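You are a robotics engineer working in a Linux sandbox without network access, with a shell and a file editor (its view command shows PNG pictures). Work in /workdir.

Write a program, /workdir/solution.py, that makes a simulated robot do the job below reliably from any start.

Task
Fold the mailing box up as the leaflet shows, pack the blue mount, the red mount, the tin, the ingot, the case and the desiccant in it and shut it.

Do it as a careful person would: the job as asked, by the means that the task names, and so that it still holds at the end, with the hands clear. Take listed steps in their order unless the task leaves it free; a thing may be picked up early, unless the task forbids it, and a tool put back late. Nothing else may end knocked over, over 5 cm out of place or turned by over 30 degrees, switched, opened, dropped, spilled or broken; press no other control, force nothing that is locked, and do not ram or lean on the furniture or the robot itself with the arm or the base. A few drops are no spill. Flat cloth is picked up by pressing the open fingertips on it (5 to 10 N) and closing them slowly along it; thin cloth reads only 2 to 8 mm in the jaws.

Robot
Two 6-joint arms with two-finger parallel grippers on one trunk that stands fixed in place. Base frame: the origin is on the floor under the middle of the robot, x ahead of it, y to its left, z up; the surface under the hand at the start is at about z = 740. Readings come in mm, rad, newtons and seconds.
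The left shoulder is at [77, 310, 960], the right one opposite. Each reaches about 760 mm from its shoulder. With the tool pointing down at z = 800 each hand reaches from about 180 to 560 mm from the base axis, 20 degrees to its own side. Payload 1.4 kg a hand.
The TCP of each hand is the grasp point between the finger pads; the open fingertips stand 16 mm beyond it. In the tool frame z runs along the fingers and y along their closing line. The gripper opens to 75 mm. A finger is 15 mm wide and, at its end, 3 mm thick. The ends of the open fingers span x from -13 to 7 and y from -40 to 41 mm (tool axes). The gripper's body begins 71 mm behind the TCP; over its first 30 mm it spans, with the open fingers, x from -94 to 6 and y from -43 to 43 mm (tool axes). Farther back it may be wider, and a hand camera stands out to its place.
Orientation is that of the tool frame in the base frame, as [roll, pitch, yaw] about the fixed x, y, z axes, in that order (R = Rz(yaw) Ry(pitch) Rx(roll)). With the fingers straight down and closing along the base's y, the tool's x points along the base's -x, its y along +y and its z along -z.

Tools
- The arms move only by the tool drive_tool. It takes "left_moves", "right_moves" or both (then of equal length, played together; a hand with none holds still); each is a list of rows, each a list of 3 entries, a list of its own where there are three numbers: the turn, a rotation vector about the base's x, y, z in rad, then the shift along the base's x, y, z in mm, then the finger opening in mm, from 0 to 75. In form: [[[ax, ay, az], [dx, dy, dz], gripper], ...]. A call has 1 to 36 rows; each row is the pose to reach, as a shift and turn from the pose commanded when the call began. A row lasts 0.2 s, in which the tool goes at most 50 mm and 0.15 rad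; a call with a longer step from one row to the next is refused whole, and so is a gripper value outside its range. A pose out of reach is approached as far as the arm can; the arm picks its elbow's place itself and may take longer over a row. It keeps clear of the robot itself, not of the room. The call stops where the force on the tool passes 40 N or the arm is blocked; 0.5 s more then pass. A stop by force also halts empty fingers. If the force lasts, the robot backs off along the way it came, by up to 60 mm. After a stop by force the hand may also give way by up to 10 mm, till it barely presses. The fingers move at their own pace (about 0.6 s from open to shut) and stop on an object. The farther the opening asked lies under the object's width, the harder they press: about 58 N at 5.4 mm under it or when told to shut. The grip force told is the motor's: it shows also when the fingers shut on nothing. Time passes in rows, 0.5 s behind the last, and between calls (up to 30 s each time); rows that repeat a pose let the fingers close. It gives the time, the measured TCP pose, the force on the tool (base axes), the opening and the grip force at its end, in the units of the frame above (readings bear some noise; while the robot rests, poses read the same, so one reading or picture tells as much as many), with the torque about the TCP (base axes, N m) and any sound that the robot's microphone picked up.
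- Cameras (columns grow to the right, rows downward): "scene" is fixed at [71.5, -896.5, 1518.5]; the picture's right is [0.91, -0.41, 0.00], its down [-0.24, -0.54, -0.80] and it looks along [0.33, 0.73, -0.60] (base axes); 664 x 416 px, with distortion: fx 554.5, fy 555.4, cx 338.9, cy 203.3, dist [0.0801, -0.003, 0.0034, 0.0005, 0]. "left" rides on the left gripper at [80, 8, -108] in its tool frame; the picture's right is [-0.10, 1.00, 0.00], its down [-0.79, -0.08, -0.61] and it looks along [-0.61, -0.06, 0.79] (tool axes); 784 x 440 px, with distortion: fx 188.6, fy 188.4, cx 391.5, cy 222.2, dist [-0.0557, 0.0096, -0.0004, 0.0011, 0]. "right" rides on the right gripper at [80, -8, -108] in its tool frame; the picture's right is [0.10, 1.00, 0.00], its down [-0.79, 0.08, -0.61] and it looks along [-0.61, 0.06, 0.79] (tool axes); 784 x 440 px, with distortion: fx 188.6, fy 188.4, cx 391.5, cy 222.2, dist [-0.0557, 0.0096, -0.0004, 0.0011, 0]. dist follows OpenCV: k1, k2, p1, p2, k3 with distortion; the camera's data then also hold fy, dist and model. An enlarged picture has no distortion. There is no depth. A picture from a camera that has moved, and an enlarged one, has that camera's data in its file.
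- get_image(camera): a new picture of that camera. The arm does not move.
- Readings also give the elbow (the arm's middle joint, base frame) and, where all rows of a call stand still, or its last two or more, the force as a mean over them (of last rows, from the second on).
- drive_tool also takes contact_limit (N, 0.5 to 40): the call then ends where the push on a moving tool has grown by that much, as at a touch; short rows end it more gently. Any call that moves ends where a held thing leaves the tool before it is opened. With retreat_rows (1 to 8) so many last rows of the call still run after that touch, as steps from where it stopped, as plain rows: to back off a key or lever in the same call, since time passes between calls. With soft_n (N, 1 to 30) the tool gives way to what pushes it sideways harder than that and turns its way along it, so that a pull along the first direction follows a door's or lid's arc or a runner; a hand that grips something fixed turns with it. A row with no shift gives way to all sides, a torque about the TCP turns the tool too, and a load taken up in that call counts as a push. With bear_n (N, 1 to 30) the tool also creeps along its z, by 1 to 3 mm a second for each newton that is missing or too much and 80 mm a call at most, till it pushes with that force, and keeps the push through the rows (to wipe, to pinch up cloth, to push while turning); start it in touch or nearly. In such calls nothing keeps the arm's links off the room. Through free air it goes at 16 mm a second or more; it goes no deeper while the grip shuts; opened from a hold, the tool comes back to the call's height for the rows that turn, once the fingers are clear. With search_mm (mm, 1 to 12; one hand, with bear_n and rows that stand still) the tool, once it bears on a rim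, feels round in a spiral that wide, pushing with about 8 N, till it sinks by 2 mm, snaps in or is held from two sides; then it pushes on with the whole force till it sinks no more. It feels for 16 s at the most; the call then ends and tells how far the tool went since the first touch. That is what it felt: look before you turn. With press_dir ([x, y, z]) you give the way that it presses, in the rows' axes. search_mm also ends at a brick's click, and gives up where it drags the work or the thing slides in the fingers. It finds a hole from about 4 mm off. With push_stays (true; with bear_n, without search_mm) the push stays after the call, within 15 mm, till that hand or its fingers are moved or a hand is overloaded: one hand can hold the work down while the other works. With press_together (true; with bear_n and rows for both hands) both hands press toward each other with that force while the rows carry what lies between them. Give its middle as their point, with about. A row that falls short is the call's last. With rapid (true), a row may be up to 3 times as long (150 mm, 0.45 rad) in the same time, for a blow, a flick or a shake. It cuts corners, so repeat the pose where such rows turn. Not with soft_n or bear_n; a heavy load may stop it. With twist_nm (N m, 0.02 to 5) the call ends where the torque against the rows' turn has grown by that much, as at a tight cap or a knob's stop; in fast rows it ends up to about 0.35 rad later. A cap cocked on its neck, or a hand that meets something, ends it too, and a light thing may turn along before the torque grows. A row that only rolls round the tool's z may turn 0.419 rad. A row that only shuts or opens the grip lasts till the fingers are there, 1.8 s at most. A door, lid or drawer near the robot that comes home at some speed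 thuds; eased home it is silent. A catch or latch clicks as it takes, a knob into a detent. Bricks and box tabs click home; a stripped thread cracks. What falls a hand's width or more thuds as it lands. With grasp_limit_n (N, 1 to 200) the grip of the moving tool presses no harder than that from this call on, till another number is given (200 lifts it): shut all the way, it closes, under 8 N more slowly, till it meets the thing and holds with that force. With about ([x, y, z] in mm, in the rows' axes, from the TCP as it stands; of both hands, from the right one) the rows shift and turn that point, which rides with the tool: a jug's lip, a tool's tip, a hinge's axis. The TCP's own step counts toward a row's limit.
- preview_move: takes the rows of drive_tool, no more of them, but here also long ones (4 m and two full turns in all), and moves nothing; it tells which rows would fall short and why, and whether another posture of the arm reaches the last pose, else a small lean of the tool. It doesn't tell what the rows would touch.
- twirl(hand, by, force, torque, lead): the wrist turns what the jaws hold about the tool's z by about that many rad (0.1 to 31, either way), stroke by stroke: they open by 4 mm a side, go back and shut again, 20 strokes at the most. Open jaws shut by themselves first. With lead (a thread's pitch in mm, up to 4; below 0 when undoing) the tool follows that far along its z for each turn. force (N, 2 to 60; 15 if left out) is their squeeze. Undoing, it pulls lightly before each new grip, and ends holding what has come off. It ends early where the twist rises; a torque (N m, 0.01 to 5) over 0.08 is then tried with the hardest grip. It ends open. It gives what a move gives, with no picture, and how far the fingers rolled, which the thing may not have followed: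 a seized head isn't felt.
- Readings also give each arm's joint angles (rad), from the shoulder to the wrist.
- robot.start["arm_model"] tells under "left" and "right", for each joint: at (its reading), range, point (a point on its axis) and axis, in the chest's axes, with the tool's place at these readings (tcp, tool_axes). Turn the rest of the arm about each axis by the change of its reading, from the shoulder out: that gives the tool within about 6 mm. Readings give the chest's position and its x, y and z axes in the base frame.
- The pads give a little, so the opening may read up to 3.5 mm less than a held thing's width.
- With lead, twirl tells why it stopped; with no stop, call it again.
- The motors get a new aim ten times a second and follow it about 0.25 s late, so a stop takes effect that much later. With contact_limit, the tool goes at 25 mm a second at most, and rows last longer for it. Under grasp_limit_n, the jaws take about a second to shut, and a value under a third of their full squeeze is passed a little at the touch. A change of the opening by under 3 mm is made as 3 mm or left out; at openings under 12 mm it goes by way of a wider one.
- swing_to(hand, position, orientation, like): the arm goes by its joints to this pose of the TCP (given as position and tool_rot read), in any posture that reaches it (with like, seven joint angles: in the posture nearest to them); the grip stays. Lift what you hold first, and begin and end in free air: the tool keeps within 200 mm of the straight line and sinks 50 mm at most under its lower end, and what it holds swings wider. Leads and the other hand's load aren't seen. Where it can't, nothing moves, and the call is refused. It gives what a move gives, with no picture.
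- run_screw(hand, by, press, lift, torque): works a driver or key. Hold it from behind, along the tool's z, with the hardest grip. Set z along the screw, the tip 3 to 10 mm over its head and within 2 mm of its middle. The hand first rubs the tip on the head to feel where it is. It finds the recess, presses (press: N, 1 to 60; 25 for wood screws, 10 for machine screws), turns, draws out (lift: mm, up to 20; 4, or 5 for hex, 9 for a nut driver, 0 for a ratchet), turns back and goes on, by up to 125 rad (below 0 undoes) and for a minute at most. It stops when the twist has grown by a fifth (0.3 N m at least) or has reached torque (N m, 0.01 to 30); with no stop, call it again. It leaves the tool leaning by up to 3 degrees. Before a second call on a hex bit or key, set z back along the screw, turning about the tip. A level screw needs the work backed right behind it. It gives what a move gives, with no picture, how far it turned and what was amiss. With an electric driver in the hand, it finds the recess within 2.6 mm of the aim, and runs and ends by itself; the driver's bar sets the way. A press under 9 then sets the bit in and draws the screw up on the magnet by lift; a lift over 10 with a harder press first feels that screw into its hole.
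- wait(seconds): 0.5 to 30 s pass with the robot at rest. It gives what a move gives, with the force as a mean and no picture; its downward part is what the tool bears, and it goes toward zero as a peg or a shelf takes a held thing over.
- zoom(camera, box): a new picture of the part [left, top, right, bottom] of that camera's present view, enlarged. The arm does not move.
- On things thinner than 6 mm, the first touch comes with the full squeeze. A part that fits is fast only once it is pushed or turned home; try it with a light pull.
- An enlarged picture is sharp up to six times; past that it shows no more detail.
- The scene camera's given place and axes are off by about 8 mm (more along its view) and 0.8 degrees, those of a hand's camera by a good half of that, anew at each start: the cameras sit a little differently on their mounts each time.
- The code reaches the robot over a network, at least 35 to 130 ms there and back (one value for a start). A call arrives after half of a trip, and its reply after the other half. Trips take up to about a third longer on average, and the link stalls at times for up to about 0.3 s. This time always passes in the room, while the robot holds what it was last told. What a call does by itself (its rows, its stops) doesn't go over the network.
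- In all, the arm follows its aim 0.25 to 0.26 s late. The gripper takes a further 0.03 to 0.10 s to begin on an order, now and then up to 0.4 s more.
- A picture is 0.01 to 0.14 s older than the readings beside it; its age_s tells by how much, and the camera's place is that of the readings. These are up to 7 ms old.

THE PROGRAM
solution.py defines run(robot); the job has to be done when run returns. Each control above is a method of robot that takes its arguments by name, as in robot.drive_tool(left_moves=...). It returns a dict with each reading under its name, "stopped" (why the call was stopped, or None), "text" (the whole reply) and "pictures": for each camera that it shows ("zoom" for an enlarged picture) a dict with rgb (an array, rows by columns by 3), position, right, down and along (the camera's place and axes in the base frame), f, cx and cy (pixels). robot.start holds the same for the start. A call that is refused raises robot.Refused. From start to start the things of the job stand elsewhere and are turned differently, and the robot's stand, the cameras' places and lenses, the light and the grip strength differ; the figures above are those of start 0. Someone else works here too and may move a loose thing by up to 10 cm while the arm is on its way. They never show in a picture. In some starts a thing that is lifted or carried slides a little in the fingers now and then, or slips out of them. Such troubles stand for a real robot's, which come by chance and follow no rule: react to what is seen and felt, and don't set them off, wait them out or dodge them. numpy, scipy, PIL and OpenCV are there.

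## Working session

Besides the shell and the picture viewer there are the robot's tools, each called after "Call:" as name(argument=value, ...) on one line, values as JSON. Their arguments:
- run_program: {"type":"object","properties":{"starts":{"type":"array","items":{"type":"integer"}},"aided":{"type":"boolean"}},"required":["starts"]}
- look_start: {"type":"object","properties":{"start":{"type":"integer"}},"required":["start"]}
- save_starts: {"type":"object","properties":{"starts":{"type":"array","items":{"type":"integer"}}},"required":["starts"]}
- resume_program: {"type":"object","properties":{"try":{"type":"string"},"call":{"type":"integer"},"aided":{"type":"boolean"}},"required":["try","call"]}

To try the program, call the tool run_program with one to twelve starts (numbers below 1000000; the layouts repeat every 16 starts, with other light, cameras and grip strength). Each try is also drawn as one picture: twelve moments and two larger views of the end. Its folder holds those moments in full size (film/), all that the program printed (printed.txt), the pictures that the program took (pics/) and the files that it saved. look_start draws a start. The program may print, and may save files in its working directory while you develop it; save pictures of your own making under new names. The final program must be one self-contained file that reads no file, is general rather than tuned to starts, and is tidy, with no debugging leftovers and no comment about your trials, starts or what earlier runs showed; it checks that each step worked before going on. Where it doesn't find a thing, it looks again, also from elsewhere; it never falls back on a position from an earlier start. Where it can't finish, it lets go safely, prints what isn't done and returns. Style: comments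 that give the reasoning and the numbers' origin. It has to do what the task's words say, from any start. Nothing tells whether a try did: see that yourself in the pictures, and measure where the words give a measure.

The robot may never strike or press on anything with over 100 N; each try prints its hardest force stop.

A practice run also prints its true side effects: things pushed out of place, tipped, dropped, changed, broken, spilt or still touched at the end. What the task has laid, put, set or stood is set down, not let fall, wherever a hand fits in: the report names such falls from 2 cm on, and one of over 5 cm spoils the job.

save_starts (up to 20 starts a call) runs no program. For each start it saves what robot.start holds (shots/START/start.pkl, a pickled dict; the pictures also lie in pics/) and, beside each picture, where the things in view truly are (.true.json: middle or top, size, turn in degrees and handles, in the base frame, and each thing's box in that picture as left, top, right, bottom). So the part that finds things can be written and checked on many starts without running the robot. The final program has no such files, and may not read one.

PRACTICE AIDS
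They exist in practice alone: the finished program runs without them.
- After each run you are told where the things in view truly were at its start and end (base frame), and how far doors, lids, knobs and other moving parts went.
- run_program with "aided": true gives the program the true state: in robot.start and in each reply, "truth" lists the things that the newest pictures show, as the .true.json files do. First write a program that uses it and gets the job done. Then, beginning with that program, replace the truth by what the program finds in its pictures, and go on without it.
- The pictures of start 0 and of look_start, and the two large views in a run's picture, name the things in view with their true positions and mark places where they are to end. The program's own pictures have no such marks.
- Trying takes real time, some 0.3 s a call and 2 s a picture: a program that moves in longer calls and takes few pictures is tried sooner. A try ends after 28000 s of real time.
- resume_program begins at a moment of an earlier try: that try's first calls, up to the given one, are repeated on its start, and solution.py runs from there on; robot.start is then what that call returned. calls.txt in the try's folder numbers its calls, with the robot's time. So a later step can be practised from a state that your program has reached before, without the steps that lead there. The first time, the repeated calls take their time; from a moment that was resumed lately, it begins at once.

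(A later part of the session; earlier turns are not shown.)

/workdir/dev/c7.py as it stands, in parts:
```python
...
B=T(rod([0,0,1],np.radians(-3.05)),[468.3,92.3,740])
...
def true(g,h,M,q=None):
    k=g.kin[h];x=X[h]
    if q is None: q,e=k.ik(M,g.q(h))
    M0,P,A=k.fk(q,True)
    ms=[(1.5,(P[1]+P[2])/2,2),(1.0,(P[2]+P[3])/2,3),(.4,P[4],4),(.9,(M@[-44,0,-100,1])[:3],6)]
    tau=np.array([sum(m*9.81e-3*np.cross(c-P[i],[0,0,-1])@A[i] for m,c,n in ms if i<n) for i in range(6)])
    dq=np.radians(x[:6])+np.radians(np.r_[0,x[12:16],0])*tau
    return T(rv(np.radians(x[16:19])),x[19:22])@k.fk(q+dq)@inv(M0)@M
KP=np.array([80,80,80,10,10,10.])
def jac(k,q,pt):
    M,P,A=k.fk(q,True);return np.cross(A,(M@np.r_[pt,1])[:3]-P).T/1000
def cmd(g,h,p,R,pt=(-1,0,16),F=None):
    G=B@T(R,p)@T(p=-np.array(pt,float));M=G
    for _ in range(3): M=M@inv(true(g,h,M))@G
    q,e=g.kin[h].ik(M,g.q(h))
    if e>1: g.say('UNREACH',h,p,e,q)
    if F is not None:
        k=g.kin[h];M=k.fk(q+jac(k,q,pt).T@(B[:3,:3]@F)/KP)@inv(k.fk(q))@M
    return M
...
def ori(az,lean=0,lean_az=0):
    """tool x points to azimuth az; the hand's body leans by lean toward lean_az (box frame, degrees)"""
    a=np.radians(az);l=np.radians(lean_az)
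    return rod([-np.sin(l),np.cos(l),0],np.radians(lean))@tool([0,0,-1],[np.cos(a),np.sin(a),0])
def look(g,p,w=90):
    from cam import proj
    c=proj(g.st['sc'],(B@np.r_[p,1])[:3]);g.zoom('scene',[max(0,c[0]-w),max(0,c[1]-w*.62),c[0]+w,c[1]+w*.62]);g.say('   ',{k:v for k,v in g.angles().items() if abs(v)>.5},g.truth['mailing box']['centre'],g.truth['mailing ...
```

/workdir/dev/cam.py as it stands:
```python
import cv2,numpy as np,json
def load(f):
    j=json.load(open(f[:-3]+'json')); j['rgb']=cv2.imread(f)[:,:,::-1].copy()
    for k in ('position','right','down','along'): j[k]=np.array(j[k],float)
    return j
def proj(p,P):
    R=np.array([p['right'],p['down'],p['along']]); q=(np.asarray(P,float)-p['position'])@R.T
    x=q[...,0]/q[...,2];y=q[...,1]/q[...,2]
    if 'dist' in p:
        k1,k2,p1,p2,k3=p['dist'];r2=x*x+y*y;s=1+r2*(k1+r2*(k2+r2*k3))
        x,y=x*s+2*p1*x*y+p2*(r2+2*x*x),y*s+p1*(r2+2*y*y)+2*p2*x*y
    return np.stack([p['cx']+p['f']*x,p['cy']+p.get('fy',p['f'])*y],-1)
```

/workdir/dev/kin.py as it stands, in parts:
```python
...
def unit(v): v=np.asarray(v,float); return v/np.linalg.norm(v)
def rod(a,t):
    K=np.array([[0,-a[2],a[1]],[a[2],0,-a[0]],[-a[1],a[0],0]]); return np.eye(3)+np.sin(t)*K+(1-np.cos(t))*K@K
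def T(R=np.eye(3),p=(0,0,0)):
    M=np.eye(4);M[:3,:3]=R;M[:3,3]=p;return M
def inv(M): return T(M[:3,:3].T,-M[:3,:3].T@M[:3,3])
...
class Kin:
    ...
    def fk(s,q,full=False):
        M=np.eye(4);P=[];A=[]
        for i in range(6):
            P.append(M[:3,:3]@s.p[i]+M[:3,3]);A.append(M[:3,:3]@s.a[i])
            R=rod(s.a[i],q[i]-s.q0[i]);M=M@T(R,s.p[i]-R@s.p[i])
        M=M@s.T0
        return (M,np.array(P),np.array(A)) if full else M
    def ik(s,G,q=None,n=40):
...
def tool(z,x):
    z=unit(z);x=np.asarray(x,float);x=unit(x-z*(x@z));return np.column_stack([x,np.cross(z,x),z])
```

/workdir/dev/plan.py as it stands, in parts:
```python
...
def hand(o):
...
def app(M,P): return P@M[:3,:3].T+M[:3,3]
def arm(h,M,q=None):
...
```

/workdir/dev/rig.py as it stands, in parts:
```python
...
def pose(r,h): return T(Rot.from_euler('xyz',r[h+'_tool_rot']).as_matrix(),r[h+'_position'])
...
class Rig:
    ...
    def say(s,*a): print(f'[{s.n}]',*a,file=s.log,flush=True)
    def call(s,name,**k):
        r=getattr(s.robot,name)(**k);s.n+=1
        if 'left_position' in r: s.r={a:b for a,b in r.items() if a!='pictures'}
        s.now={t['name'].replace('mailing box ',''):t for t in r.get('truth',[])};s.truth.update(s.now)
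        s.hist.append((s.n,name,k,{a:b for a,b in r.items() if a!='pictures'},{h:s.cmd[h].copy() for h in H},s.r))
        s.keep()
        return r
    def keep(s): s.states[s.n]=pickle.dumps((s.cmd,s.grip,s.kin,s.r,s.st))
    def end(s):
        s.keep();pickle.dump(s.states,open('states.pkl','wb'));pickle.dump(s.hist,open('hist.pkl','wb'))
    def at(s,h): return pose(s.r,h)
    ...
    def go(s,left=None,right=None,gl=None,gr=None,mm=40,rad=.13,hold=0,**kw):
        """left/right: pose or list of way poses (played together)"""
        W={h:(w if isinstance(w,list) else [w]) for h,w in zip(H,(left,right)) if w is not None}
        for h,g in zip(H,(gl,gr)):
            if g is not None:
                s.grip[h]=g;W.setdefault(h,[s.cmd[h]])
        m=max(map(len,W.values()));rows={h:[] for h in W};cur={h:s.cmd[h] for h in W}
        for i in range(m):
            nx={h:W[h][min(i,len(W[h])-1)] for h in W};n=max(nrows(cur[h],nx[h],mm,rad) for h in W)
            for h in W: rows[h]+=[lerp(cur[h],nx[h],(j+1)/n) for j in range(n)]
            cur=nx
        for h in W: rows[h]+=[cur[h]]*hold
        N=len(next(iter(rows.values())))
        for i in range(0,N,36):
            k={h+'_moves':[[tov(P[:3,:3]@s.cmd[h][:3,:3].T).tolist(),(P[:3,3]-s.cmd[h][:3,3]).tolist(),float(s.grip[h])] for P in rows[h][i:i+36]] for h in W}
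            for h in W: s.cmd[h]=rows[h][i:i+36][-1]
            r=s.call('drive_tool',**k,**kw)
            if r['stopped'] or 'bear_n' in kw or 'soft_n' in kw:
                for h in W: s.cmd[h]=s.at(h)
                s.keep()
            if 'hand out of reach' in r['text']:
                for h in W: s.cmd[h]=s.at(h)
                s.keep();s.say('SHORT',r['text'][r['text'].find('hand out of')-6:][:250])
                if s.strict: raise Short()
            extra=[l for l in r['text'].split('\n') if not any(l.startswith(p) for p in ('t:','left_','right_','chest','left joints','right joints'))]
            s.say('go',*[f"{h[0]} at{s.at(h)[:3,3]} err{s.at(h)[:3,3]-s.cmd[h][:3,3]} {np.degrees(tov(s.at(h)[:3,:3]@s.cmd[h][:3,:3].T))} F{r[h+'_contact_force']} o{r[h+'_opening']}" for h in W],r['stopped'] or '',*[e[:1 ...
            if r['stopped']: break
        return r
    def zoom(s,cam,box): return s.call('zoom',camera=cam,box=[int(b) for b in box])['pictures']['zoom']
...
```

View /workdir/tmp/m0.png

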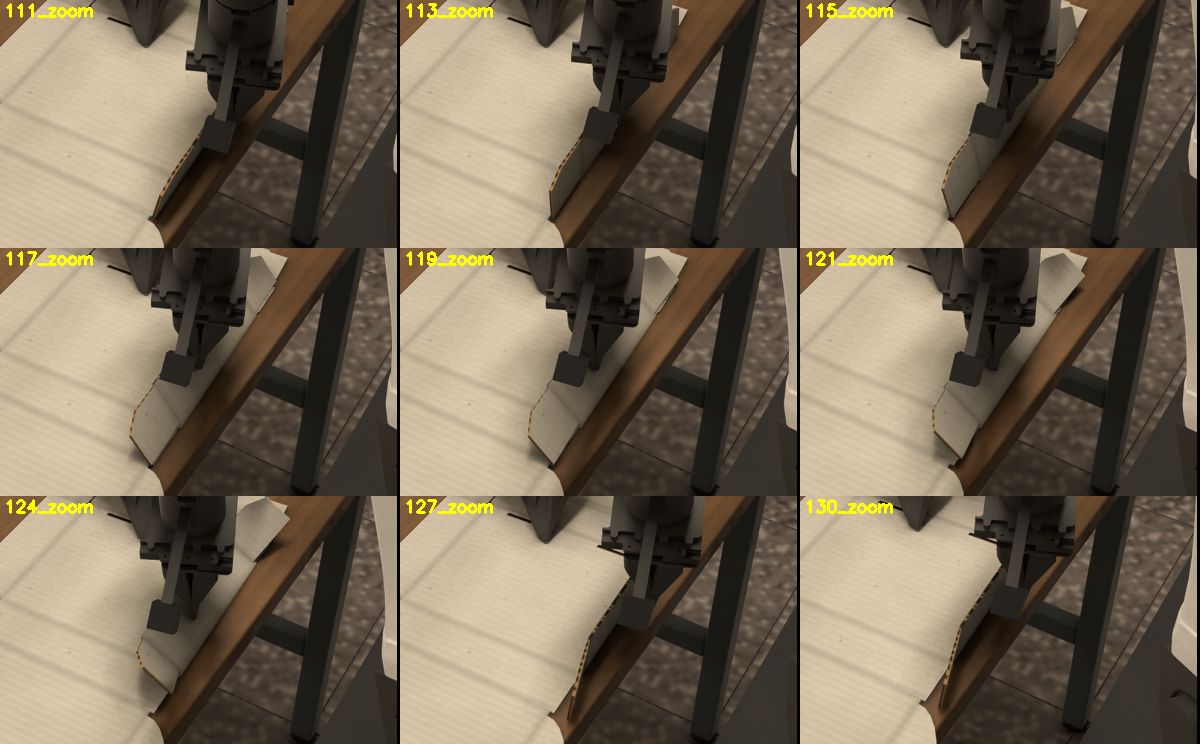

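```bash
cd /workdir; cat > dev/exp.py <<'E'
from c7 import *
import c7,time
def run(robot):
    g=Rig(robot,('020',70));c7.B[:]=g.st['B']
    try: main(g,robot)
    except Short: pass
    finally: g.end()
def setB(g):
    t=g.truth['mailing box'];c7.B[:]=T(rod([0,0,1],np.radians(t['yaw'])),[*t['centre'][:2],740]);g.st['B']=c7.B.copy()
def main(g,robot):
    C=g.cmd['left'].copy()
    for w in ([5],[10],[15],[30],[30]*2,[30]*6):
        t=time.time()
        for s in w: g.call('wait',seconds=s)
        g.say('waited',sum(w),round(time.time()-t,1));look(g,[-120,0,0])
        g.go(gl=75,hold=3);look(g,[-120,0,0]);g.go(gl=0,hold=3)
E
```

```text
(no output)
```

Call:
resume_program(try="020_start7", call=70, aided=true)

```text
start 7: the program ran to its end; ended at 397 s after 36 calls; force stops 0; side effects: rt box left side is still touched; picture: runs/023_start7/film.png
truly, at the start (base frame, mm): mailing box middle [468.0, 92.0, 741.0], turned -3.0 degrees; blue mount middle [373.0, -186.0, 749.0], turned -61.0 degrees; mailing box inside top [468.0, 94.0, 743.0], turned -3.0 degrees; red mount middle [502.0, -272.0, 749.0], turned -158.0 degrees; tin middle [481.0, -377.0, 750.0], turned 49.0 degrees; ingot middle [696.0, -197.0, 748.0], turned -62.0 degrees; case middle [607.0, -236.0, 749.0], turned 175.0 degrees; desiccant middle [401.0, -302.0, 751.0], turned 25.0 degrees; mailing box left front ear middle [342.0, -14.0, 741.0], turned to -0.0 degrees (shut 90.0, open 0.0); mailing box left side middle [348.0, 99.0, 741.0], turned to 0.0 degrees (shut 90.0, open 0.0); mailing box left back ear middle [354.0, 209.0, 741.0], turned to 0.0 degrees (shut 90.0, open 0.0); mailing box front wall middle [463.0, -18.0, 741.0], turned to -0.0 degrees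 (shut 90.0, open 0.0); mailing box wall top middle [461.0, -45.0, 741.0], turned to -0.0 degrees (shut 90.0, open 0.0); mailing box inner wall middle [460.0, -72.0, 741.0], turned to 0.0 degrees (shut 90.0, open 0.0); mailing box back wall middle [474.0, 203.0, 741.0], turned to -0.0 degrees (shut 90.0, open 0.0); mailing box left lid wing middle [369.0, 317.0, 741.0], turned to 0.0 degrees (shut 90.0, open 0.0)
truly, at the end (base frame, mm): mailing box middle [502.0, 99.0, 741.0], turned 3.0 degrees; blue mount middle [373.0, -186.0, 749.0], turned -61.0 degrees; mailing box inside top [502.0, 101.0, 743.0], turned 3.0 degrees; red mount middle [502.0, -272.0, 749.0], turned -158.0 degrees; tin middle [481.0, -377.0, 750.0], turned 49.0 degrees; ingot middle [696.0, -197.0, 748.0], turned -62.0 degrees; case middle [607.0, -236.0, 749.0], turned 175.0 degrees; desiccant middle [401.0, -302.0, 751.0], turned 25.0 degrees; mailing box left side middle [414.0, 95.0, 764.0], turned to 110.9 degrees (shut 90.0, open 0.0); mailing box left front ear middle [420.0, -18.0, 764.0], turned to 0.0 degrees (shut 90.0, open 0.0); mailing box left back ear middle [408.0, 205.0, 764.0], turned to 0.1 degrees (shut 90.0, open 0.0); mailing box front wall middle [508.0, -11.0, 742.0], turned to 0.1 degrees (shut 90.0, open 0.0); mailing box back wall middle [496.0, 210.0, 742.0], turned to 0.0 degrees (shut 90.0, open 0.0); mailing box wall top middle [509.0, -39.0, 742.0], turned to -0.0 degrees (shut 90.0, open 0.0); mailing box inner wall middle [510.0, -66.0, 742.0], turned to -0.0 degrees (shut 90.0, open 0.0); mailing box right side middle [622.0, 105.0, 742.0], turned to 0.3 degrees (shut 90.0, open 0.0)
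truly, parts that move: mailing box left front ear turns from 90 (shut) to 0 (open) degrees: -0 at the start, -0 to -0 on the way, 0 at the end; mailing box left side turns from 90 (shut) to 0 (open) degrees: 0 at the start, 0 to 110.9 on the way, 110.9 at the end; mailing box left back ear turns from 90 (shut) to 0 (open) degrees: 0 at the start, 0 to 0.1 on the way, 0.1 at the end; mailing box front wall turns from 90 (shut) to 0 (open) degrees: -0 at the start, -0 to 0.3 on the way, 0.1 at the end; mailing box wall top turns from 90 (shut) to 0 (open) degrees: -0 at the start, -0.1 to -0 on the way, -0 at the end; mailing box inner wall turns from 90 (shut) to 0 (open) degrees: 0 at the start, -0.1 to 0 on the way, -0 at the end; mailing box back wall turns from 90 (shut) to 0 (open) degrees: -0 at the start, -0.1 to 0.1 on the way, 0 at the end; mailing box left lid wing turns from 90 (shut) to 0 (open) degrees: 0 at the start, 0 to 1.1 on the way, 0.8 at the end
```

```bash
cd /workdir; cat runs/023*/log.txt | grep -v '] go' | cut -c1-100
```

```text
[71] waited 5 3.1
[72]     {'left side': 109.3, 'right side': 0.6} [508.0, 94.0, 741.0] 3.0
[74]     {'left side': 62.8, 'left lid wing': 1.1} [518.0, 97.0, 741.0] 4.0
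[76] waited 10 6.0
[77]     {'left side': 110.3, 'right side': 0.6} [505.0, 94.0, 741.0] 3.0
[79]     {'left side': 64.7, 'left lid wing': 1.1} [513.0, 96.0, 741.0] 3.0
[81] waited 15 8.3
[82]     {'left side': 110.2} [505.0, 93.0, 741.0] 3.0
[84]     {'left side': 64.7, 'left lid wing': 1.1} [516.0, 97.0, 741.0] 3.0
[86] waited 30 19.4
[87]     {'left side': 110.3} [505.0, 96.0, 741.0] 3.0
[89]     {'left side': 64.7, 'left lid wing': 1.0} [517.0, 100.0, 741.0] 4.0
[92] waited 60 36.4
[93]     {'left side': 110.2} [507.0, 97.0, 741.0] 3.0
[95]     {'left side': 64.7, 'left lid wing': 1.0} [520.0, 100.0, 741.0] 4.0
[102] waited 180 102.1
[103]     {'left side': 110.8} [505.0, 97.0, 741.0] 3.0
[105]     {'left side': 65.1, 'left lid wing': 0.8} [517.0, 101.0, 741.0] 4.0
```

```bash
cd /workdir; cat tmp/top.py; ls shots/0 shots/0/pics; python3 - <<'E'
import json,glob
for s in range(16):
    f=glob.glob(f'shots/{s}/pics/*scene.true.json')+glob.glob(f'shots/{s}/*scene.true.json')
    d=json.load(open(f[0]))
    d=d if isinstance(d,list) else d.get('things',d)
    print(s,[(t['name'][:4],[int(c) for c in t['centre'][:2]],int(t.get('yaw',0))) if t['name']=='mailing box' else [int(c) for c in t['centre'][:2]] for t in d if 'centre' in t and (t['name']=='mailing box' or 'mailing' not in t['name'])])
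E
```

```text
import sys;sys.path.insert(0,'dev')
from cam import *
ims=[]
for i in range(16):
    p=load(f'shots/{i}/pics/000_scene.png')
    yy,xx=np.meshgrid(np.arange(700,-600,-3.),np.arange(1000,0,-3.))
    P=np.stack([xx,yy,0*xx+740],-1)
    m=proj(p,P).astype(np.float32)
    im=cv2.remap(p['rgb'][:,:,::-1],m[...,0],m[...,1],cv2.INTER_CUBIC)
    for y in (300,-300):
        cv2.circle(im,(int((700-y)/3),int((1000-60)/3)),int(500/3),(255,255,0),1)
    for x in range(200,800,200): cv2.line(im,(0,int((1000-x)/3)),(20,int((1000-x)/3)),(0,255,255),1)
    cv2.line(im,(233,0),(233,333),(0,255,255),1)
    cv2.putText(im,str(i),(5,25),0,.8,(0,0,255),2)
    ims.append(im)
cv2.imwrite('tmp/m0.png',np.vstack([np.hstack(ims[i:i+4]) for i in range(0,16,4)]))
shots/0:
pics
start.pkl

shots/0/pics:
000_left.json
000_left.png
000_left.true.json
000_right.json
000_right.png
000_right.true.json
000_scene.json
000_scene.png
000_scene.true.json
0 [('mail', [472, 135], -4), [483, -168], [461, -232], [357, -108], [621, -52], [346, -244], [504, -103]]
1 [('mail', [362, 145], 48), [217, -164], [294, -301], [303, -103], [486, -218], [384, -219], [413, -160]]
2 [('mail', [363, 121], -15), [325, -118], [447, -154], [226, -216], [425, -288], [521, -114], [522, -42]]
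3 [('mail', [440, 158], 25), [504, -249], [374, -230], [355, -140], [619, -74], [486, -177], [719, -162]]
4 [('mail', [419, 184], -2), [461, -146], [288, -197], [325, -74], [354, -286], [405, -58], [558, -107]]
5 [('mail', [380, 240], 16), [249, -110], [432, -36], [564, -172], [459, -114], [341, -162], [568, 26]]
6 [('mail', [342, 243], -33), [241, -19], [312, -42], [237, -99], [394, 32], [579, -141], [353, -104]]
7 [('mail', [468, 92], -3), [373, -186], [502, -272], [481, -377], [696, -197], [607, -236], [401, -302]]
8 [('mail', [442, 260], 6), [461, -214], [297, -22], [362, -301], [477, 10], [476, -122], [613, -97]]
9 [('mail', [374, 107], 7), [214, -107], [280, -233], [244, -393], [357, -252], [380, -375], [428, -287]]
10 [('mail', [409, 154], 24), [444, -116], [315, -355], [296, -197], [332, -82], [462, -216], [605, -147]]
11 [('mail', [486, 104], 12), [295, -130], [545, -189], [363, -283], [513, -272], [608, -185], [448, -367]]
12 [('mail', [432, 135], 17), [581, -169], [322, -202], [419, -319], [485, -208], [534, -319], [457, -111]]
13 [('mail', [478, 179], 16), [655, -156], [410, -144], [513, -129], [414, -56], [416, -244], [560, -54]]
14 [('mail', [496, 235], -31), [510, -25], [560, -333], [453, -270], [656, -184], [621, -110], [366, -188]]
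15 [('mail', [448, 135], -10), [648, -8], [436, -128], [666, -188], [323, -84], [514, -100], [395, -225]]
```

```bash
cd /workdir; sed -i 's/np.arange(700,-600,-3.)/np.arange(850,-500,-3.)/; s/(700-y)/(850-y)/; s/(233,0),(233,333)/(283,0),(283,333)/' tmp/top.py; python3 tmp/top.py
```

```text
(no output)
```

View /workdir/tmp/m0.png

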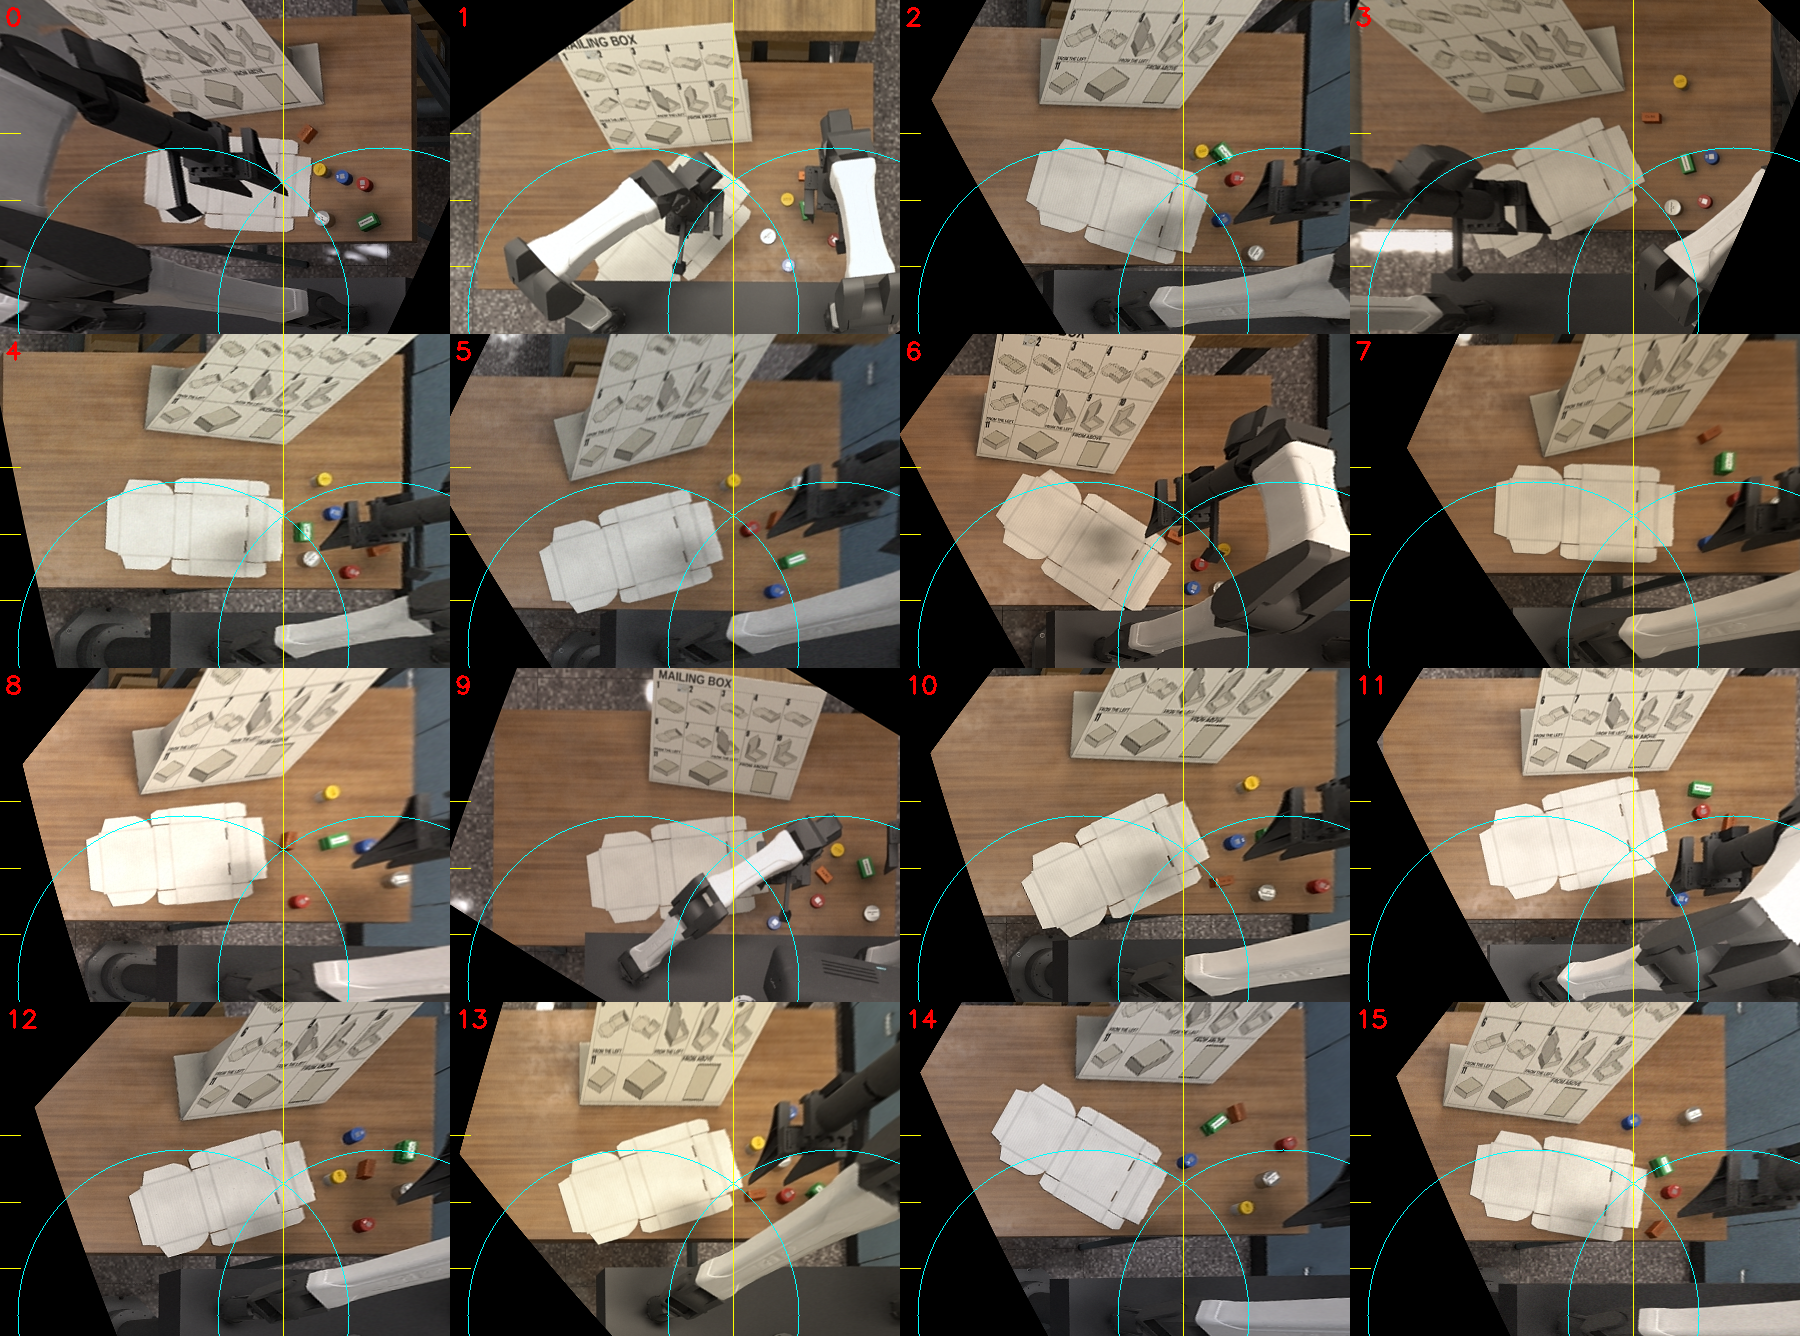

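```bash
cd /workdir; cat > dev/box.py <<'E'
from kin import *
Z=np.array([0,0,1.])
def _m(P,su=1,sv=1): return [(su*u,sv*v) for u,v in P]
def _sym(P): return P+_m(P,-1)[::-1]
PAN={'base':(None,None,None,_sym([(96.5,-86.6),(96.5,86.6)]))}
for n,su in (('near',-1),('far',1)):
    PAN[n+' side']=('base',(su*96.5,0),(su,0),_m([(96.5,-83.3),(145,-83.3),(145,83.3),(96.5,83.3)],su))
    for m,sv in (('front',-1),('back',1)):
        PAN[f'{n} {m} ear']=(n+' side',(su*121,sv*83.3),(0,sv),_m([(99.5,83.3),(143,83.3),(143,119),(134,140),(99.5,140)],su,sv))
PAN['front wall']=('base',(0,-86.6),(0,-1),_sym([(97.5,-86.6),(97.5,-134.7)]))
PAN['wall top']=('front wall',(0,-134.7),(0,-1),_sym([(93,-134.7),(93,-141.3)]))
PAN['inner wall']=('wall top',(0,-141.3),(0,-1),_sym([(93,-141.3),(90.5,-184),(70,-184),(69,-187),(37,-187),(36,-184)]))
PAN['back wall']=('base',(0,86.6),(0,1),_sym([(97.5,86.6),(97.5,134.3)]))
PAN['lid']=('back wall',(0,134.3),(0,1),_sym([(92.5,134.3),(92.5,297.6)]))
for n,su in (('near',-1),('far',1)):
    PAN[n+' wing']=('lid',(su*92.5,215),(su,0),_m([(92.5,139),(95,139),(104.5,146),(121,164),(133,184),(133,275),(92.5,290)],su))
PAN['flap']=('lid',(0,297.6),(0,1),_sym([(87.5,297.6),(76,337)]))
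TRUE={n:n.replace('near','left').replace('far','right').replace('wing','lid wing').replace('flap','lid flap') for n in PAN if n!='base'}
def frame(name,ang):
    par,p,e,_=PAN[name]
    if par is None: return np.eye(4)
    R=rod(np.cross([*e,0],Z),np.radians(ang.get(name,0)));p=np.array([*p,1.5])
    return frame(par,ang)@T(R,p-R@p)
def pinch(name,along,out,slant,flip):
    """tool pose (flat coordinates) with the tip `out` from the hinge, `along` it; slant about the panel's normal"""
    _,p,e,_=PAN[name];e=np.array([*e,0.]);t=np.abs(np.cross(e,Z))
    d=-(e*np.cos(np.radians(slant))+t*np.sin(np.radians(slant)))
    return T(tool(d,flip*np.cross(Z,d)),np.array([*p,1.5])+t*along+e*out)@T(p=[1,0,-16])
E
cat >> dev/plan.py <<'E'
from box import *
import cv2
def pdist(P,name,M):
    L=app(inv(M),P);poly=np.array(PAN[name][3],float);a=poly;b=np.roll(poly,-1,0);d=b-a
    w=L[:,None,:2]-a;t=np.clip((w*d).sum(2)/(d*d).sum(1),0,1);e=np.linalg.norm(w-t[...,None]*d,axis=2).min(1)
    cr=(((a[:,1]>L[:,None,1])!=(b[:,1]>L[:,None,1]))&(L[:,None,0]<d[:,0]*(L[:,None,1]-a[:,1])/(d[:,1]+1e-9)+a[:,0])).sum(1)%2
    return np.hypot(np.where(cr,0,e),L[:,2]-1.5)-1.5
def room(a,o,B,ang,skip=(),far=False):
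    P=hand(o)
    if far: P=P[P[:,2]<-20]
    P=app(a['M'],P);c={n:pdist(P,n,B@frame(n,ang)).min() for n in PAN if n not in skip}
    c['table']=min(P[:,2].min()-740,(a['S'][:,2]-a['S'][:,3]).min()-740)
    k=min(c,key=c.get);return c[k],k
def Bof(x,y,yaw=0): return T(rod([0,0,1],np.radians(yaw)),[x,y,740])
def path(h,Gs):
    q=None;out=[]
    for G in Gs:
        a=arm(h,G,q)
        if q is None and a['e']>1:
            for j6 in (-1.5,1.5):
                b=np.array([60,300 if h=='left' else -300]);a2=arm(h,G,np.array([-np.arctan2(G[1,3]-b[1],G[0,3]-b[0]),.8,1.3,1.,1.57,j6]))
                if a2['e']<a['e']: a=a2
        out.append(a);q=a['q']
        if a['e']>1: return None
    return out
def wristx(a): return min(app(a['M'],np.array([-44,0,-166.]))[0],app(a['M'],np.array([-44,0,-240.]))[0]+10,app(a['M'],np.array([88,0,-118.]))[0]+25)
E
cat > tmp/s2.py <<'E'
import sys;sys.path.insert(0,'dev')
from plan import *
for name in ('near side','far side'):
  out=[]
  for y in (60,120):
   for yaw in (0,):
    B=Bof(375,y,yaw)
    for h in H:
      for al in (-40,0,40):
        for sl in (-40,-30,-20,-10,0,10,20,30,40):
          for fl in (1,-1):
            ths=(80,110,135,150);p=path(h,[B@frame(name,{name:t})@pinch(name,al,20,sl,fl) for t in ths])
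            if not p: continue
            c=room(p[-1],3,B,{'far side':90,name:150},skip=[name],far=True)
            out.append((min(min(a['mg'] for a in p),c[0]),y,yaw,h,al,sl,fl,round(min(a['mg'] for a in p)),round(c[0]),c[1],round(min(map(wristx,p)))))
  print(name)
  for o in sorted(out,key=lambda o:-o[0])[:14]: print('  ',o[1:])
E
time python3 tmp/s2.py
```

```text
near side
   (60, 0, 'left', -40, 40, 1, 11, 1, 'base', 246)
   (60, 0, 'left', 0, 40, 1, 7, 1, 'base', 246)
   (60, 0, 'left', 40, 40, 1, 5, 1, 'back wall', 246)
   (60, 0, 'right', -40, -40, -1, 14, 1, 'front wall', 246)
   (60, 0, 'right', 0, -40, -1, 17, 1, 'base', 246)
   (60, 0, 'right', 40, -40, -1, 20, 1, 'base', 246)
   (120, 0, 'left', -40, 40, 1, 6, 1, 'base', 246)
   (120, 0, 'left', 0, 40, 1, 3, 1, 'base', 246)
   (120, 0, 'right', -40, -40, -1, 19, 1, 'front wall', 246)
   (120, 0, 'right', 0, -40, -1, 20, 1, 'base', 246)
   (120, 0, 'left', 40, 40, 1, 1, 1, 'back wall', 246)
   (60, 0, 'left', 40, 20, -1, 0, -2, 'table', 246)
   (120, 0, 'left', 0, 20, -1, 1, -2, 'table', 246)
   (120, 0, 'left', 40, 20, -1, 1, -2, 'table', 246)
far side
   (120, 0, 'left', 0, 0, -1, 14, 14, 'base', 242)
   (120, 0, 'left', 40, 0, -1, 19, 14, 'base', 242)
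   (60, 0, 'left', 0, 10, -1, 15, 12, 'base', 239)
   (60, 0, 'left', 40, 10, -1, 21, 12, 'base', 239)
   (120, 0, 'left', -40, 10, -1, 19, 12, 'base', 239)
   (120, 0, 'left', 0, 10, -1, 22, 12, 'base', 239)
   (120, 0, 'left', 40, 10, -1, 15, 12, 'base', 239)
   (60, 0, 'left', 40, 0, -1, 10, 14, 'base', 242)
   (120, 0, 'left', 40, 0, 1, 10, 14, 'base', 242)
   (60, 0, 'left', -40, 20, -1, 23, 10, 'base', 243)
   (60, 0, 'left', 0, 20, -1, 21, 10, 'base', 243)
   (60, 0, 'left', 40, 20, -1, 15, 10, 'base', 243)
   (120, 0, 'left', -40, 20, -1, 18, 10, 'base', 243)
   (120, 0, 'left', 0, 20, -1, 12, 10, 'base', 243)
real	0m12.742s
user	0m12.599s
sys	0m0.116s
```

```bash
cd /workdir; ls dev runs | tr '\n' ' '; cat solution.py; cat > tmp/s2.py <<'E'
import sys;sys.path.insert(0,'dev')
from plan import *
name='near side';out=[]
for y,yaw in ((60,0),(120,0),(60,20),(120,20),(0,0)):
    B=Bof(375,y,yaw);best={}
    for h in H:
      for al in (-40,0,40):
        for sl in range(-45,46,5):
          for fl in (1,-1):
            if (h=='left')!=(sl>0): continue
            ths=(80,120,145);p=path(h,[B@frame(name,{name:t})@pinch(name,al,27,sl,fl) for t in ths])
            if not p: continue
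            c=room(p[-1],3,B,{'far side':90,name:145},skip=[name],far=True);m=min(a['mg'] for a in p)
            best.setdefault(h,[]).append((min(m,c[0]),al,sl,fl,round(m),round(c[0]),c[1],round(min(map(wristx,p)))))
    for h in best: print(y,yaw,h,[o[1:] for o in sorted(best[h],key=lambda o:-o[0])[:3]])
E
python3 tmp/s2.py
```

```text
dev: __pycache__ box.py c7.py cam.py exp.py flat.py kin.py mont.py plan.py rig.py  runs: 002_start15 003_start15 004_start15 005_start7 006_start7 007_start7 008_start7 009_start7 010_start7 011_start7 012_start7 013_start7 014_start7 015_start7 016_start7 017_start7 018_start7 019_start7 020_start7 021_start7 022_start7 023_start7 import sys, traceback
sys.path.insert(0,'/workdir/dev')
def run(robot):
    import exp
    exp.run(robot)
60 0 left [(-40, 35, 1, 11, 16, 'base', 243), (0, 40, 1, 14, 11, 'lid', 245), (40, 40, 1, 11, 11, 'lid', 245)]
60 0 right [(0, -35, -1, 13, 16, 'base', 243), (-40, -35, -1, 13, 16, 'front wall', 243), (-40, -40, -1, 22, 11, 'inner wall', 245)]
120 0 left [(0, 40, 1, 9, 11, 'lid', 245), (-40, 35, 1, 8, 16, 'base', 243), (-40, 40, 1, 12, 7, 'near back ear', 245)]
120 0 right [(-40, -35, -1, 12, 16, 'front wall', 243), (-40, -40, -1, 25, 11, 'inner wall', 245), (0, -40, -1, 24, 11, 'inner wall', 245)]
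60 20 left [(0, 20, 1, 21, 20, 'base', 232), (40, 20, 1, 22, 20, 'base', 218), (-40, 25, 1, 29, 19, 'base', 239)]
60 20 right [(40, -45, 1, 2, -22, 'table', 276)]
120 20 left [(-40, 25, 1, 23, 19, 'base', 239), (0, 25, 1, 22, 19, 'base', 225), (40, 25, 1, 21, 19, 'base', 212)]
0 0 left [(-40, 35, 1, 13, 16, 'base', 243), (0, 35, 1, 12, 16, 'base', 243), (0, 40, 1, 20, 11, 'lid', 245)]
0 0 right [(40, -35, -1, 13, 16, 'base', 243), (0, -35, -1, 12, 16, 'base', 243), (-40, -40, -1, 16, 11, 'inner wall', 245)]
```

```bash
cd /workdir; head -6 runs/018*/log.txt | cut -c1-170; head -3 runs/019*/log.txt | cut -c1-170; python3 - <<'E'
import sys,pickle;sys.path.insert(0,'dev')
from c7 import *
class G: pass
h=pickle.load(open('runs/018_start7/hist.pkl','rb'))[:6]+pickle.load(open('runs/019_start7/hist.pkl','rb'))[:3]
s=pickle.load(open('shots/7/start.pkl','rb'));k=Kin(s['arm_model']['left']);g=G();g.kin={'left':k}
for n,name,kw,r,cmd_,rr in h:
    q=np.array(rr['left_joint angles'])[J];qc,_=k.ik(cmd_['left'],q)
    print(n,(inv(B)@true(g,'left',pose(rr,'left'),q)@[-1,0,16,1])[:3],'dq deg',np.degrees(qc-q),'tau',(qc-q)*KP,[t['centre'] for t in r.get('truth',[]) if t['name']=='mailing box'])
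E
```

```text
[1] go l at[470.  160.  794.4] err[-1.5 -2.2 -1.1] [ 0.  -0.4  0.2] F[-9.1, 2.1, 0.7] o75.0 
[2] go l at[469.8 161.4 759.3] err[-0.6 -1.2  6.6] [ 0.1 -0.1  0.1] F[-9.2, 2.9, 5.2] o75.0 
[3] go l at[470.  162.2 758.8] err[ 2.9 -2.5 23.1] [-0.6 -0.6  0.2] F[2.9, -1.1, 8.9] o75.0 
[4] go l at[405.4 167.  759.6] err[36.4 -7.1 17.1] [-1.7 -7.9  0.2] F[3.7, 0.3, 7.2] o75.0 
[5] go l at[407.9 166.8 759.4] err[4.8 0.1 7.6] [-0.3 -0.9  0.1] F[3.0, -0.9, 3.0] o75.0 
[6] go l at[402.8 167.9 831.2] err[-1.7  1.6 -4.2] [ 0.4  0.2 -0. ] F[3.5, 0.4, -2.8] o75.0 
[5] go l at[383.8 168.7 759.3] err[39.1 -7.4 14.7] [-2.1 -8.1  0.1] F[9.3, -1.7, 9.1] o75.0 
[6] go l at[385.5 167.9 759. ] err[ 7.  -0.2  6.5] [-0.3 -1.5 -0.1] F[-4.3, 3.5, 4.4] o75.0 
[7] go l at[380.8 170.3 833.2] err[ 1.1  2.5 -2.3] [ 0.6  0.1 -0.1] F[-0.7, 0.3, -2.3] o75.0 
1 [-1.3 67.7 39. ] dq deg [-0.4  0.5 -1.2  1.1 -0.2 -0.5] tau [-0.5  0.8 -1.7  0.2 -0.  -0.1] [[468.0, 92.0, 741.0]]
2 [-1.5 69.5  3.8] dq deg [-0.2  0.8  0.2 -0.8 -0.2 -0.3] tau [-0.3  1.1  0.2 -0.1 -0.  -0.1] [[468.0, 92.0, 741.0]]
3 [-1.3 70.3  3.4] dq deg [ 0.   2.6  0.8 -2.6  0.3 -0.2] tau [ 0.   3.6  1.1 -0.5  0.1 -0. ] [[468.0, 92.0, 741.0]]
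4 [-66.5  71.5   4.5] dq deg [ 0.3  2.8  2.1  3.1 -1.1  0. ] tau [ 0.5  3.9  2.9  0.5 -0.2  0. ] [[423.0, 98.0, 741.0]]
5 [-63.9  71.3   4.5] dq deg [ 0.2  1.   0.3 -0.3 -0.   0.1] tau [ 0.3  1.5  0.4 -0.1 -0.   0. ] [[423.0, 98.0, 741.0]]
6 [-69.8  71.6  75.7] dq deg [ 0.  -0.2 -0.7  0.6 -0.4  0.1] tau [ 0.  -0.3 -0.9  0.1 -0.1  0. ] [[423.0, 98.0, 741.0]]
5 [-88.1  71.8   4.3] dq deg [ 0.7  2.6  2.3  3.4 -1.   0.5] tau [ 0.9  3.6  3.2  0.6 -0.2  0.1] [[406.0, 99.0, 741.0]]
6 [-86.2  71.1   4.2] dq deg [ 0.2  1.   0.4  0.2 -0.3  0.3] tau [ 0.3  1.4  0.5  0.  -0.   0.1] [[406.0, 99.0, 741.0]]
7 [-92.   72.8  77.7] dq deg [ 0.2 -0.5  0.2  0.  -0.5  0.3] tau [ 0.3 -0.7  0.3  0.  -0.1  0.1] [[406.0, 99.0, 741.0]]
```

```bash
cd /workdir; cat > dev/prim.py <<'E'
from rig import *
from box import *
from c7 import true,KP,jac,ori
from cam import proj
rad=np.radians
def app(M,P): return np.asarray(P,float)@M[:3,:3].T+M[:3,3]
TIP=np.array([-1,0,16.])
def put(R,p,pt=TIP): return T(R,p)@T(p=-np.asarray(pt,float))
class G(Rig):
    def __init__(s,robot,frm=None):
        super().__init__(robot,frm)
        if not frm:
            s.st['sc']={k:v for k,v in robot.start['pictures']['scene'].items() if k!='rgb'};s.st['ang']={};s.setB()
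    @property
    def B(s): return s.st['B']
    def setB(s):
        t=s.truth['mailing box'];s.st['B']=T(rod([0,0,1],rad(t['yaw'])),[*t['centre'][:2],740]);s.keep()
    def real(s,h): return true(s,h,s.at(h),s.q(h))
    def aim(s,h,Gw,F=None,pt=TIP,q=None):
        k=s.kin[h];M=Gw;q=s.q(h) if q is None else q
        for _ in range(3):
            q,e=k.ik(M,q);M=M@inv(true(s,h,M,q))@Gw
        if e>1: s.say('UNREACH',h,app(inv(s.B)@Gw,TIP),round(e),np.degrees(q))
        if F is not None: M=k.fk(q+jac(k,q,pt).T@F/KP)@inv(k.fk(q))@M
        return M
    def mv(s,h,P,F=None,pt=TIP,o=None,**kw):
        """P: pose(s) in the box frame, F in the box frame"""
        P=P if isinstance(P,list) else [P]
        Fs=F if isinstance(F,list) and np.ndim(F)==2 else [F]*len(P)
        W=[s.aim(h,s.B@p,None if f is None else s.B[:3,:3]@np.asarray(f,float),pt) for p,f in zip(P,Fs)]
        return s.go(**{h:W,'g'+h[0]:o},**kw)
    def inbox(s,h): return inv(s.B)@s.real(h)
    def rep(s,h,pt=TIP,*a): s.say('    tip',h,app(s.inbox(h),pt),'o',s.r[h+'_opening'],'grip',s.r[h+'_grip_force'],*a)
    def wait(s,t): return s.call('wait',seconds=t)
    def look(s,p=(0,0,20),w=90,tag=''):
        c=proj(s.st['sc'],app(s.B,p));s.zoom('scene',[max(0,c[0]-w),max(0,c[1]-w*.62),c[0]+w,c[1]+w*.62])
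        now={n:s.now[t]['now'] for n,t in TRUE.items() if t in s.now};s.st['ang'].update(now);s.keep()
        b=s.truth['mailing box'];s.say('   ',tag,{k:v for k,v in now.items() if abs(v)>1.5},[int(c) for c in b['centre']],b['yaw'])
def edge(name):
    _,p,e,_=PAN[name];e=np.array([*e,0.]);return np.array([*p,0.]),e,np.abs(np.cross(e,Z))
def leanR(name,phi,flip): return (frame(name,{name:90+phi})@pinch(name,0,0,0,flip))[:3,:3]
def fork_lift(g,h,name,flip,along,levels,P=14,sq=15,lean=5,tag=''):
    p,e,t=edge(name);L=48.5;R0=leanR(name,-lean,flip);sg=np.sign(R0[:,1]@e)
    inner=lambda o:TIP+[0,-sg*o/2,0]
    mid=p+t*along+e*15+[0,0,1.5];o=75
    g.mv(h,put(R0,mid+[0,0,25]),o=75)
    g.mv(h,put(R0,mid),F=[0,0,-2],mm=12)
    for th in levels:
        g.mv(h,put(R0,mid),F=[0,0,-P],mm=10,rad=.03,o=o)
        for k in range(8):
            o-=3;r=g.go(**{'g'+h[0]:o},hold=1);g.rep(h,inner(r[h+'_opening']))
            if r[h+'_grip_force']>sq: break
        w=r[h+'_opening'];piv=app(g.inbox(h),inner(w));piv[2]=3;d=w-L
        phi=np.degrees(np.arctan2(L*np.sin(rad(th))-3,d+L*np.cos(rad(th))))
        g.mv(h,[put(leanR(name,f,flip),piv,inner(w)) for f in np.linspace(-3,phi+1,5)[1:]],F=[0,0,-P],pt=inner(w),mm=10,rad=.04);g.rep(h,inner(w))
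        g.wait(3);g.look(p+e*24,60,f'{tag} want {th}')
        o=min(75,o+12);g.go(**{'g'+h[0]:o},hold=1);g.look(p+e*24,60,'released')
        mid=piv+e*o/2;mid[2]=1.5
        g.mv(h,put(R0,mid),F=[0,0,-P/2],mm=10,rad=.06)
E
cat > dev/exp.py <<'E'
from prim import *
def run(robot):
    g=G(robot)
    try: main(g)
    except Short: pass
    finally: g.end()
def main(g):
    h='left';R=ori(150)
    g.go(right=T(p=[0,-60,40])@g.cmd['right'])
    g.zoom('left',[330,170,460,300])
    for k in range(3):
        d=g.B[:3,:3].T@(np.array([375,70,740])-g.B[:3,3])
        if np.linalg.norm(d)<10: break
        p=np.array([0,40,3.])
        g.mv(h,put(R,p+[0,0,25]),o=75);g.mv(h,put(R,p),F=[0,0,-2],mm=12);g.mv(h,put(R,p),F=[0,0,-4])
        g.mv(h,put(R,p+d),F=2*unit(d)+[0,0,-4],mm=8);g.mv(h,put(R,p+d),F=[0,0,-1]);g.mv(h,put(R,p+d+[0,0,30]));g.look();g.setB()
    fork_lift(g,h,'far side',-1,20,(20,32,45))
    g.mv(h,T(p=[0,0,60])@g.inbox(h));g.look();g.setB()
E
```

```text
(no output)
```

Call:
run_program(starts=[7], aided=true)

```text
start 7: the program ran to its end; ended at 46 s after 40 calls; force stops 0; side effects: rt box is still touched; picture: runs/024_start7/film.png
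truly, at the start (base frame, mm): mailing box middle [468.0, 92.0, 741.0], turned -3.0 degrees; blue mount middle [373.0, -186.0, 749.0], turned -61.0 degrees; mailing box inside top [468.0, 94.0, 743.0], turned -3.0 degrees; red mount middle [502.0, -272.0, 749.0], turned -158.0 degrees; tin middle [481.0, -377.0, 750.0], turned 49.0 degrees; ingot middle [696.0, -197.0, 748.0], turned -62.0 degrees; case middle [607.0, -236.0, 749.0], turned 175.0 degrees; desiccant middle [401.0, -302.0, 751.0], turned 25.0 degrees; mailing box left front ear middle [342.0, -14.0, 741.0], turned to -0.0 degrees (shut 90.0, open 0.0); mailing box left side middle [348.0, 99.0, 741.0], turned to 0.0 degrees (shut 90.0, open 0.0); mailing box left back ear middle [354.0, 209.0, 741.0], turned to 0.0 degrees (shut 90.0, open 0.0); mailing box front wall middle [463.0, -18.0, 741.0], turned to -0.0 degrees (shut 90.0, open 0.0); mailing box wall top middle [461.0, -45.0, 741.0], turned to -0.0 degrees (shut 90.0, open 0.0); mailing box inner wall middle [460.0, -72.0, 741.0], turned to 0.0 degrees (shut 90.0, open 0.0); mailing box back wall middle [474.0, 203.0, 741.0], turned to -0.0 degrees (shut 90.0, open 0.0); mailing box left lid wing middle [369.0, 317.0, 741.0], turned to 0.0 degrees (shut 90.0, open 0.0)
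truly, at the end (base frame, mm): mailing box middle [386.0, 73.0, 741.0], turned -6.0 degrees; blue mount middle [373.0, -186.0, 749.0], turned -61.0 degrees; mailing box inside top [386.0, 74.0, 743.0], turned -6.0 degrees; red mount middle [502.0, -272.0, 749.0], turned -158.0 degrees; tin middle [481.0, -377.0, 750.0], turned 49.0 degrees; ingot middle [696.0, -197.0, 748.0], turned -62.0 degrees; case middle [607.0, -236.0, 749.0], turned 175.0 degrees; desiccant middle [401.0, -302.0, 751.0], turned 25.0 degrees; mailing box right side middle [506.0, 59.0, 742.0], turned to 0.6 degrees (shut 90.0, open 0.0); mailing box right back ear middle [517.0, 169.0, 742.0], turned to 0.1 degrees (shut 90.0, open 0.0); mailing box right front ear middle [493.0, -52.0, 742.0], turned to 0.0 degrees (shut 90.0, open 0.0); mailing box back wall middle [398.0, 183.0, 742.0], turned to 0.1 degrees (shut 90.0, open 0.0); mailing box front wall middle [374.0, -38.0, 742.0], turned to 0.0 degrees (shut 90.0, open 0.0); mailing box wall top middle [371.0, -65.0, 742.0], turned to 0.0 degrees (shut 90.0, open 0.0); mailing box right lid wing middle [520.0, 279.0, 742.0], turned to 0.0 degrees (shut 90.0, open 0.0); mailing box inner wall middle [368.0, -92.0, 742.0], turned to -0.0 degrees (shut 90.0, open 0.0)
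truly, parts that move: mailing box left front ear turns from 90 (shut) to 0 (open) degrees: -0 at the start, -0 to -0 on the way, 0 at the end; mailing box left side turns from 90 (shut) to 0 (open) degrees: 0 at the start, 0 to 0.1 on the way, 0.1 at the end; mailing box left back ear turns from 90 (shut) to 0 (open) degrees: 0 at the start, 0 to 0.1 on the way, 0.1 at the end; mailing box front wall turns from 90 (shut) to 0 (open) degrees: -0 at the start, -0 to -0 on the way, 0 at the end; mailing box wall top turns from 90 (shut) to 0 (open) degrees: -0 at the start, -0 to -0 on the way, 0 at the end; mailing box inner wall turns from 90 (shut) to 0 (open) degrees: 0 at the start, 0 to 0 on the way, -0 at the end; mailing box back wall turns from 90 (shut) to 0 (open) degrees: -0 at the start, -0 to 0.1 on the way, 0.1 at the end; mailing box left lid wing turns from 90 (shut) to 0 (open) degrees: 0 at the start, 0 to 0 on the way, 0 at the end
```

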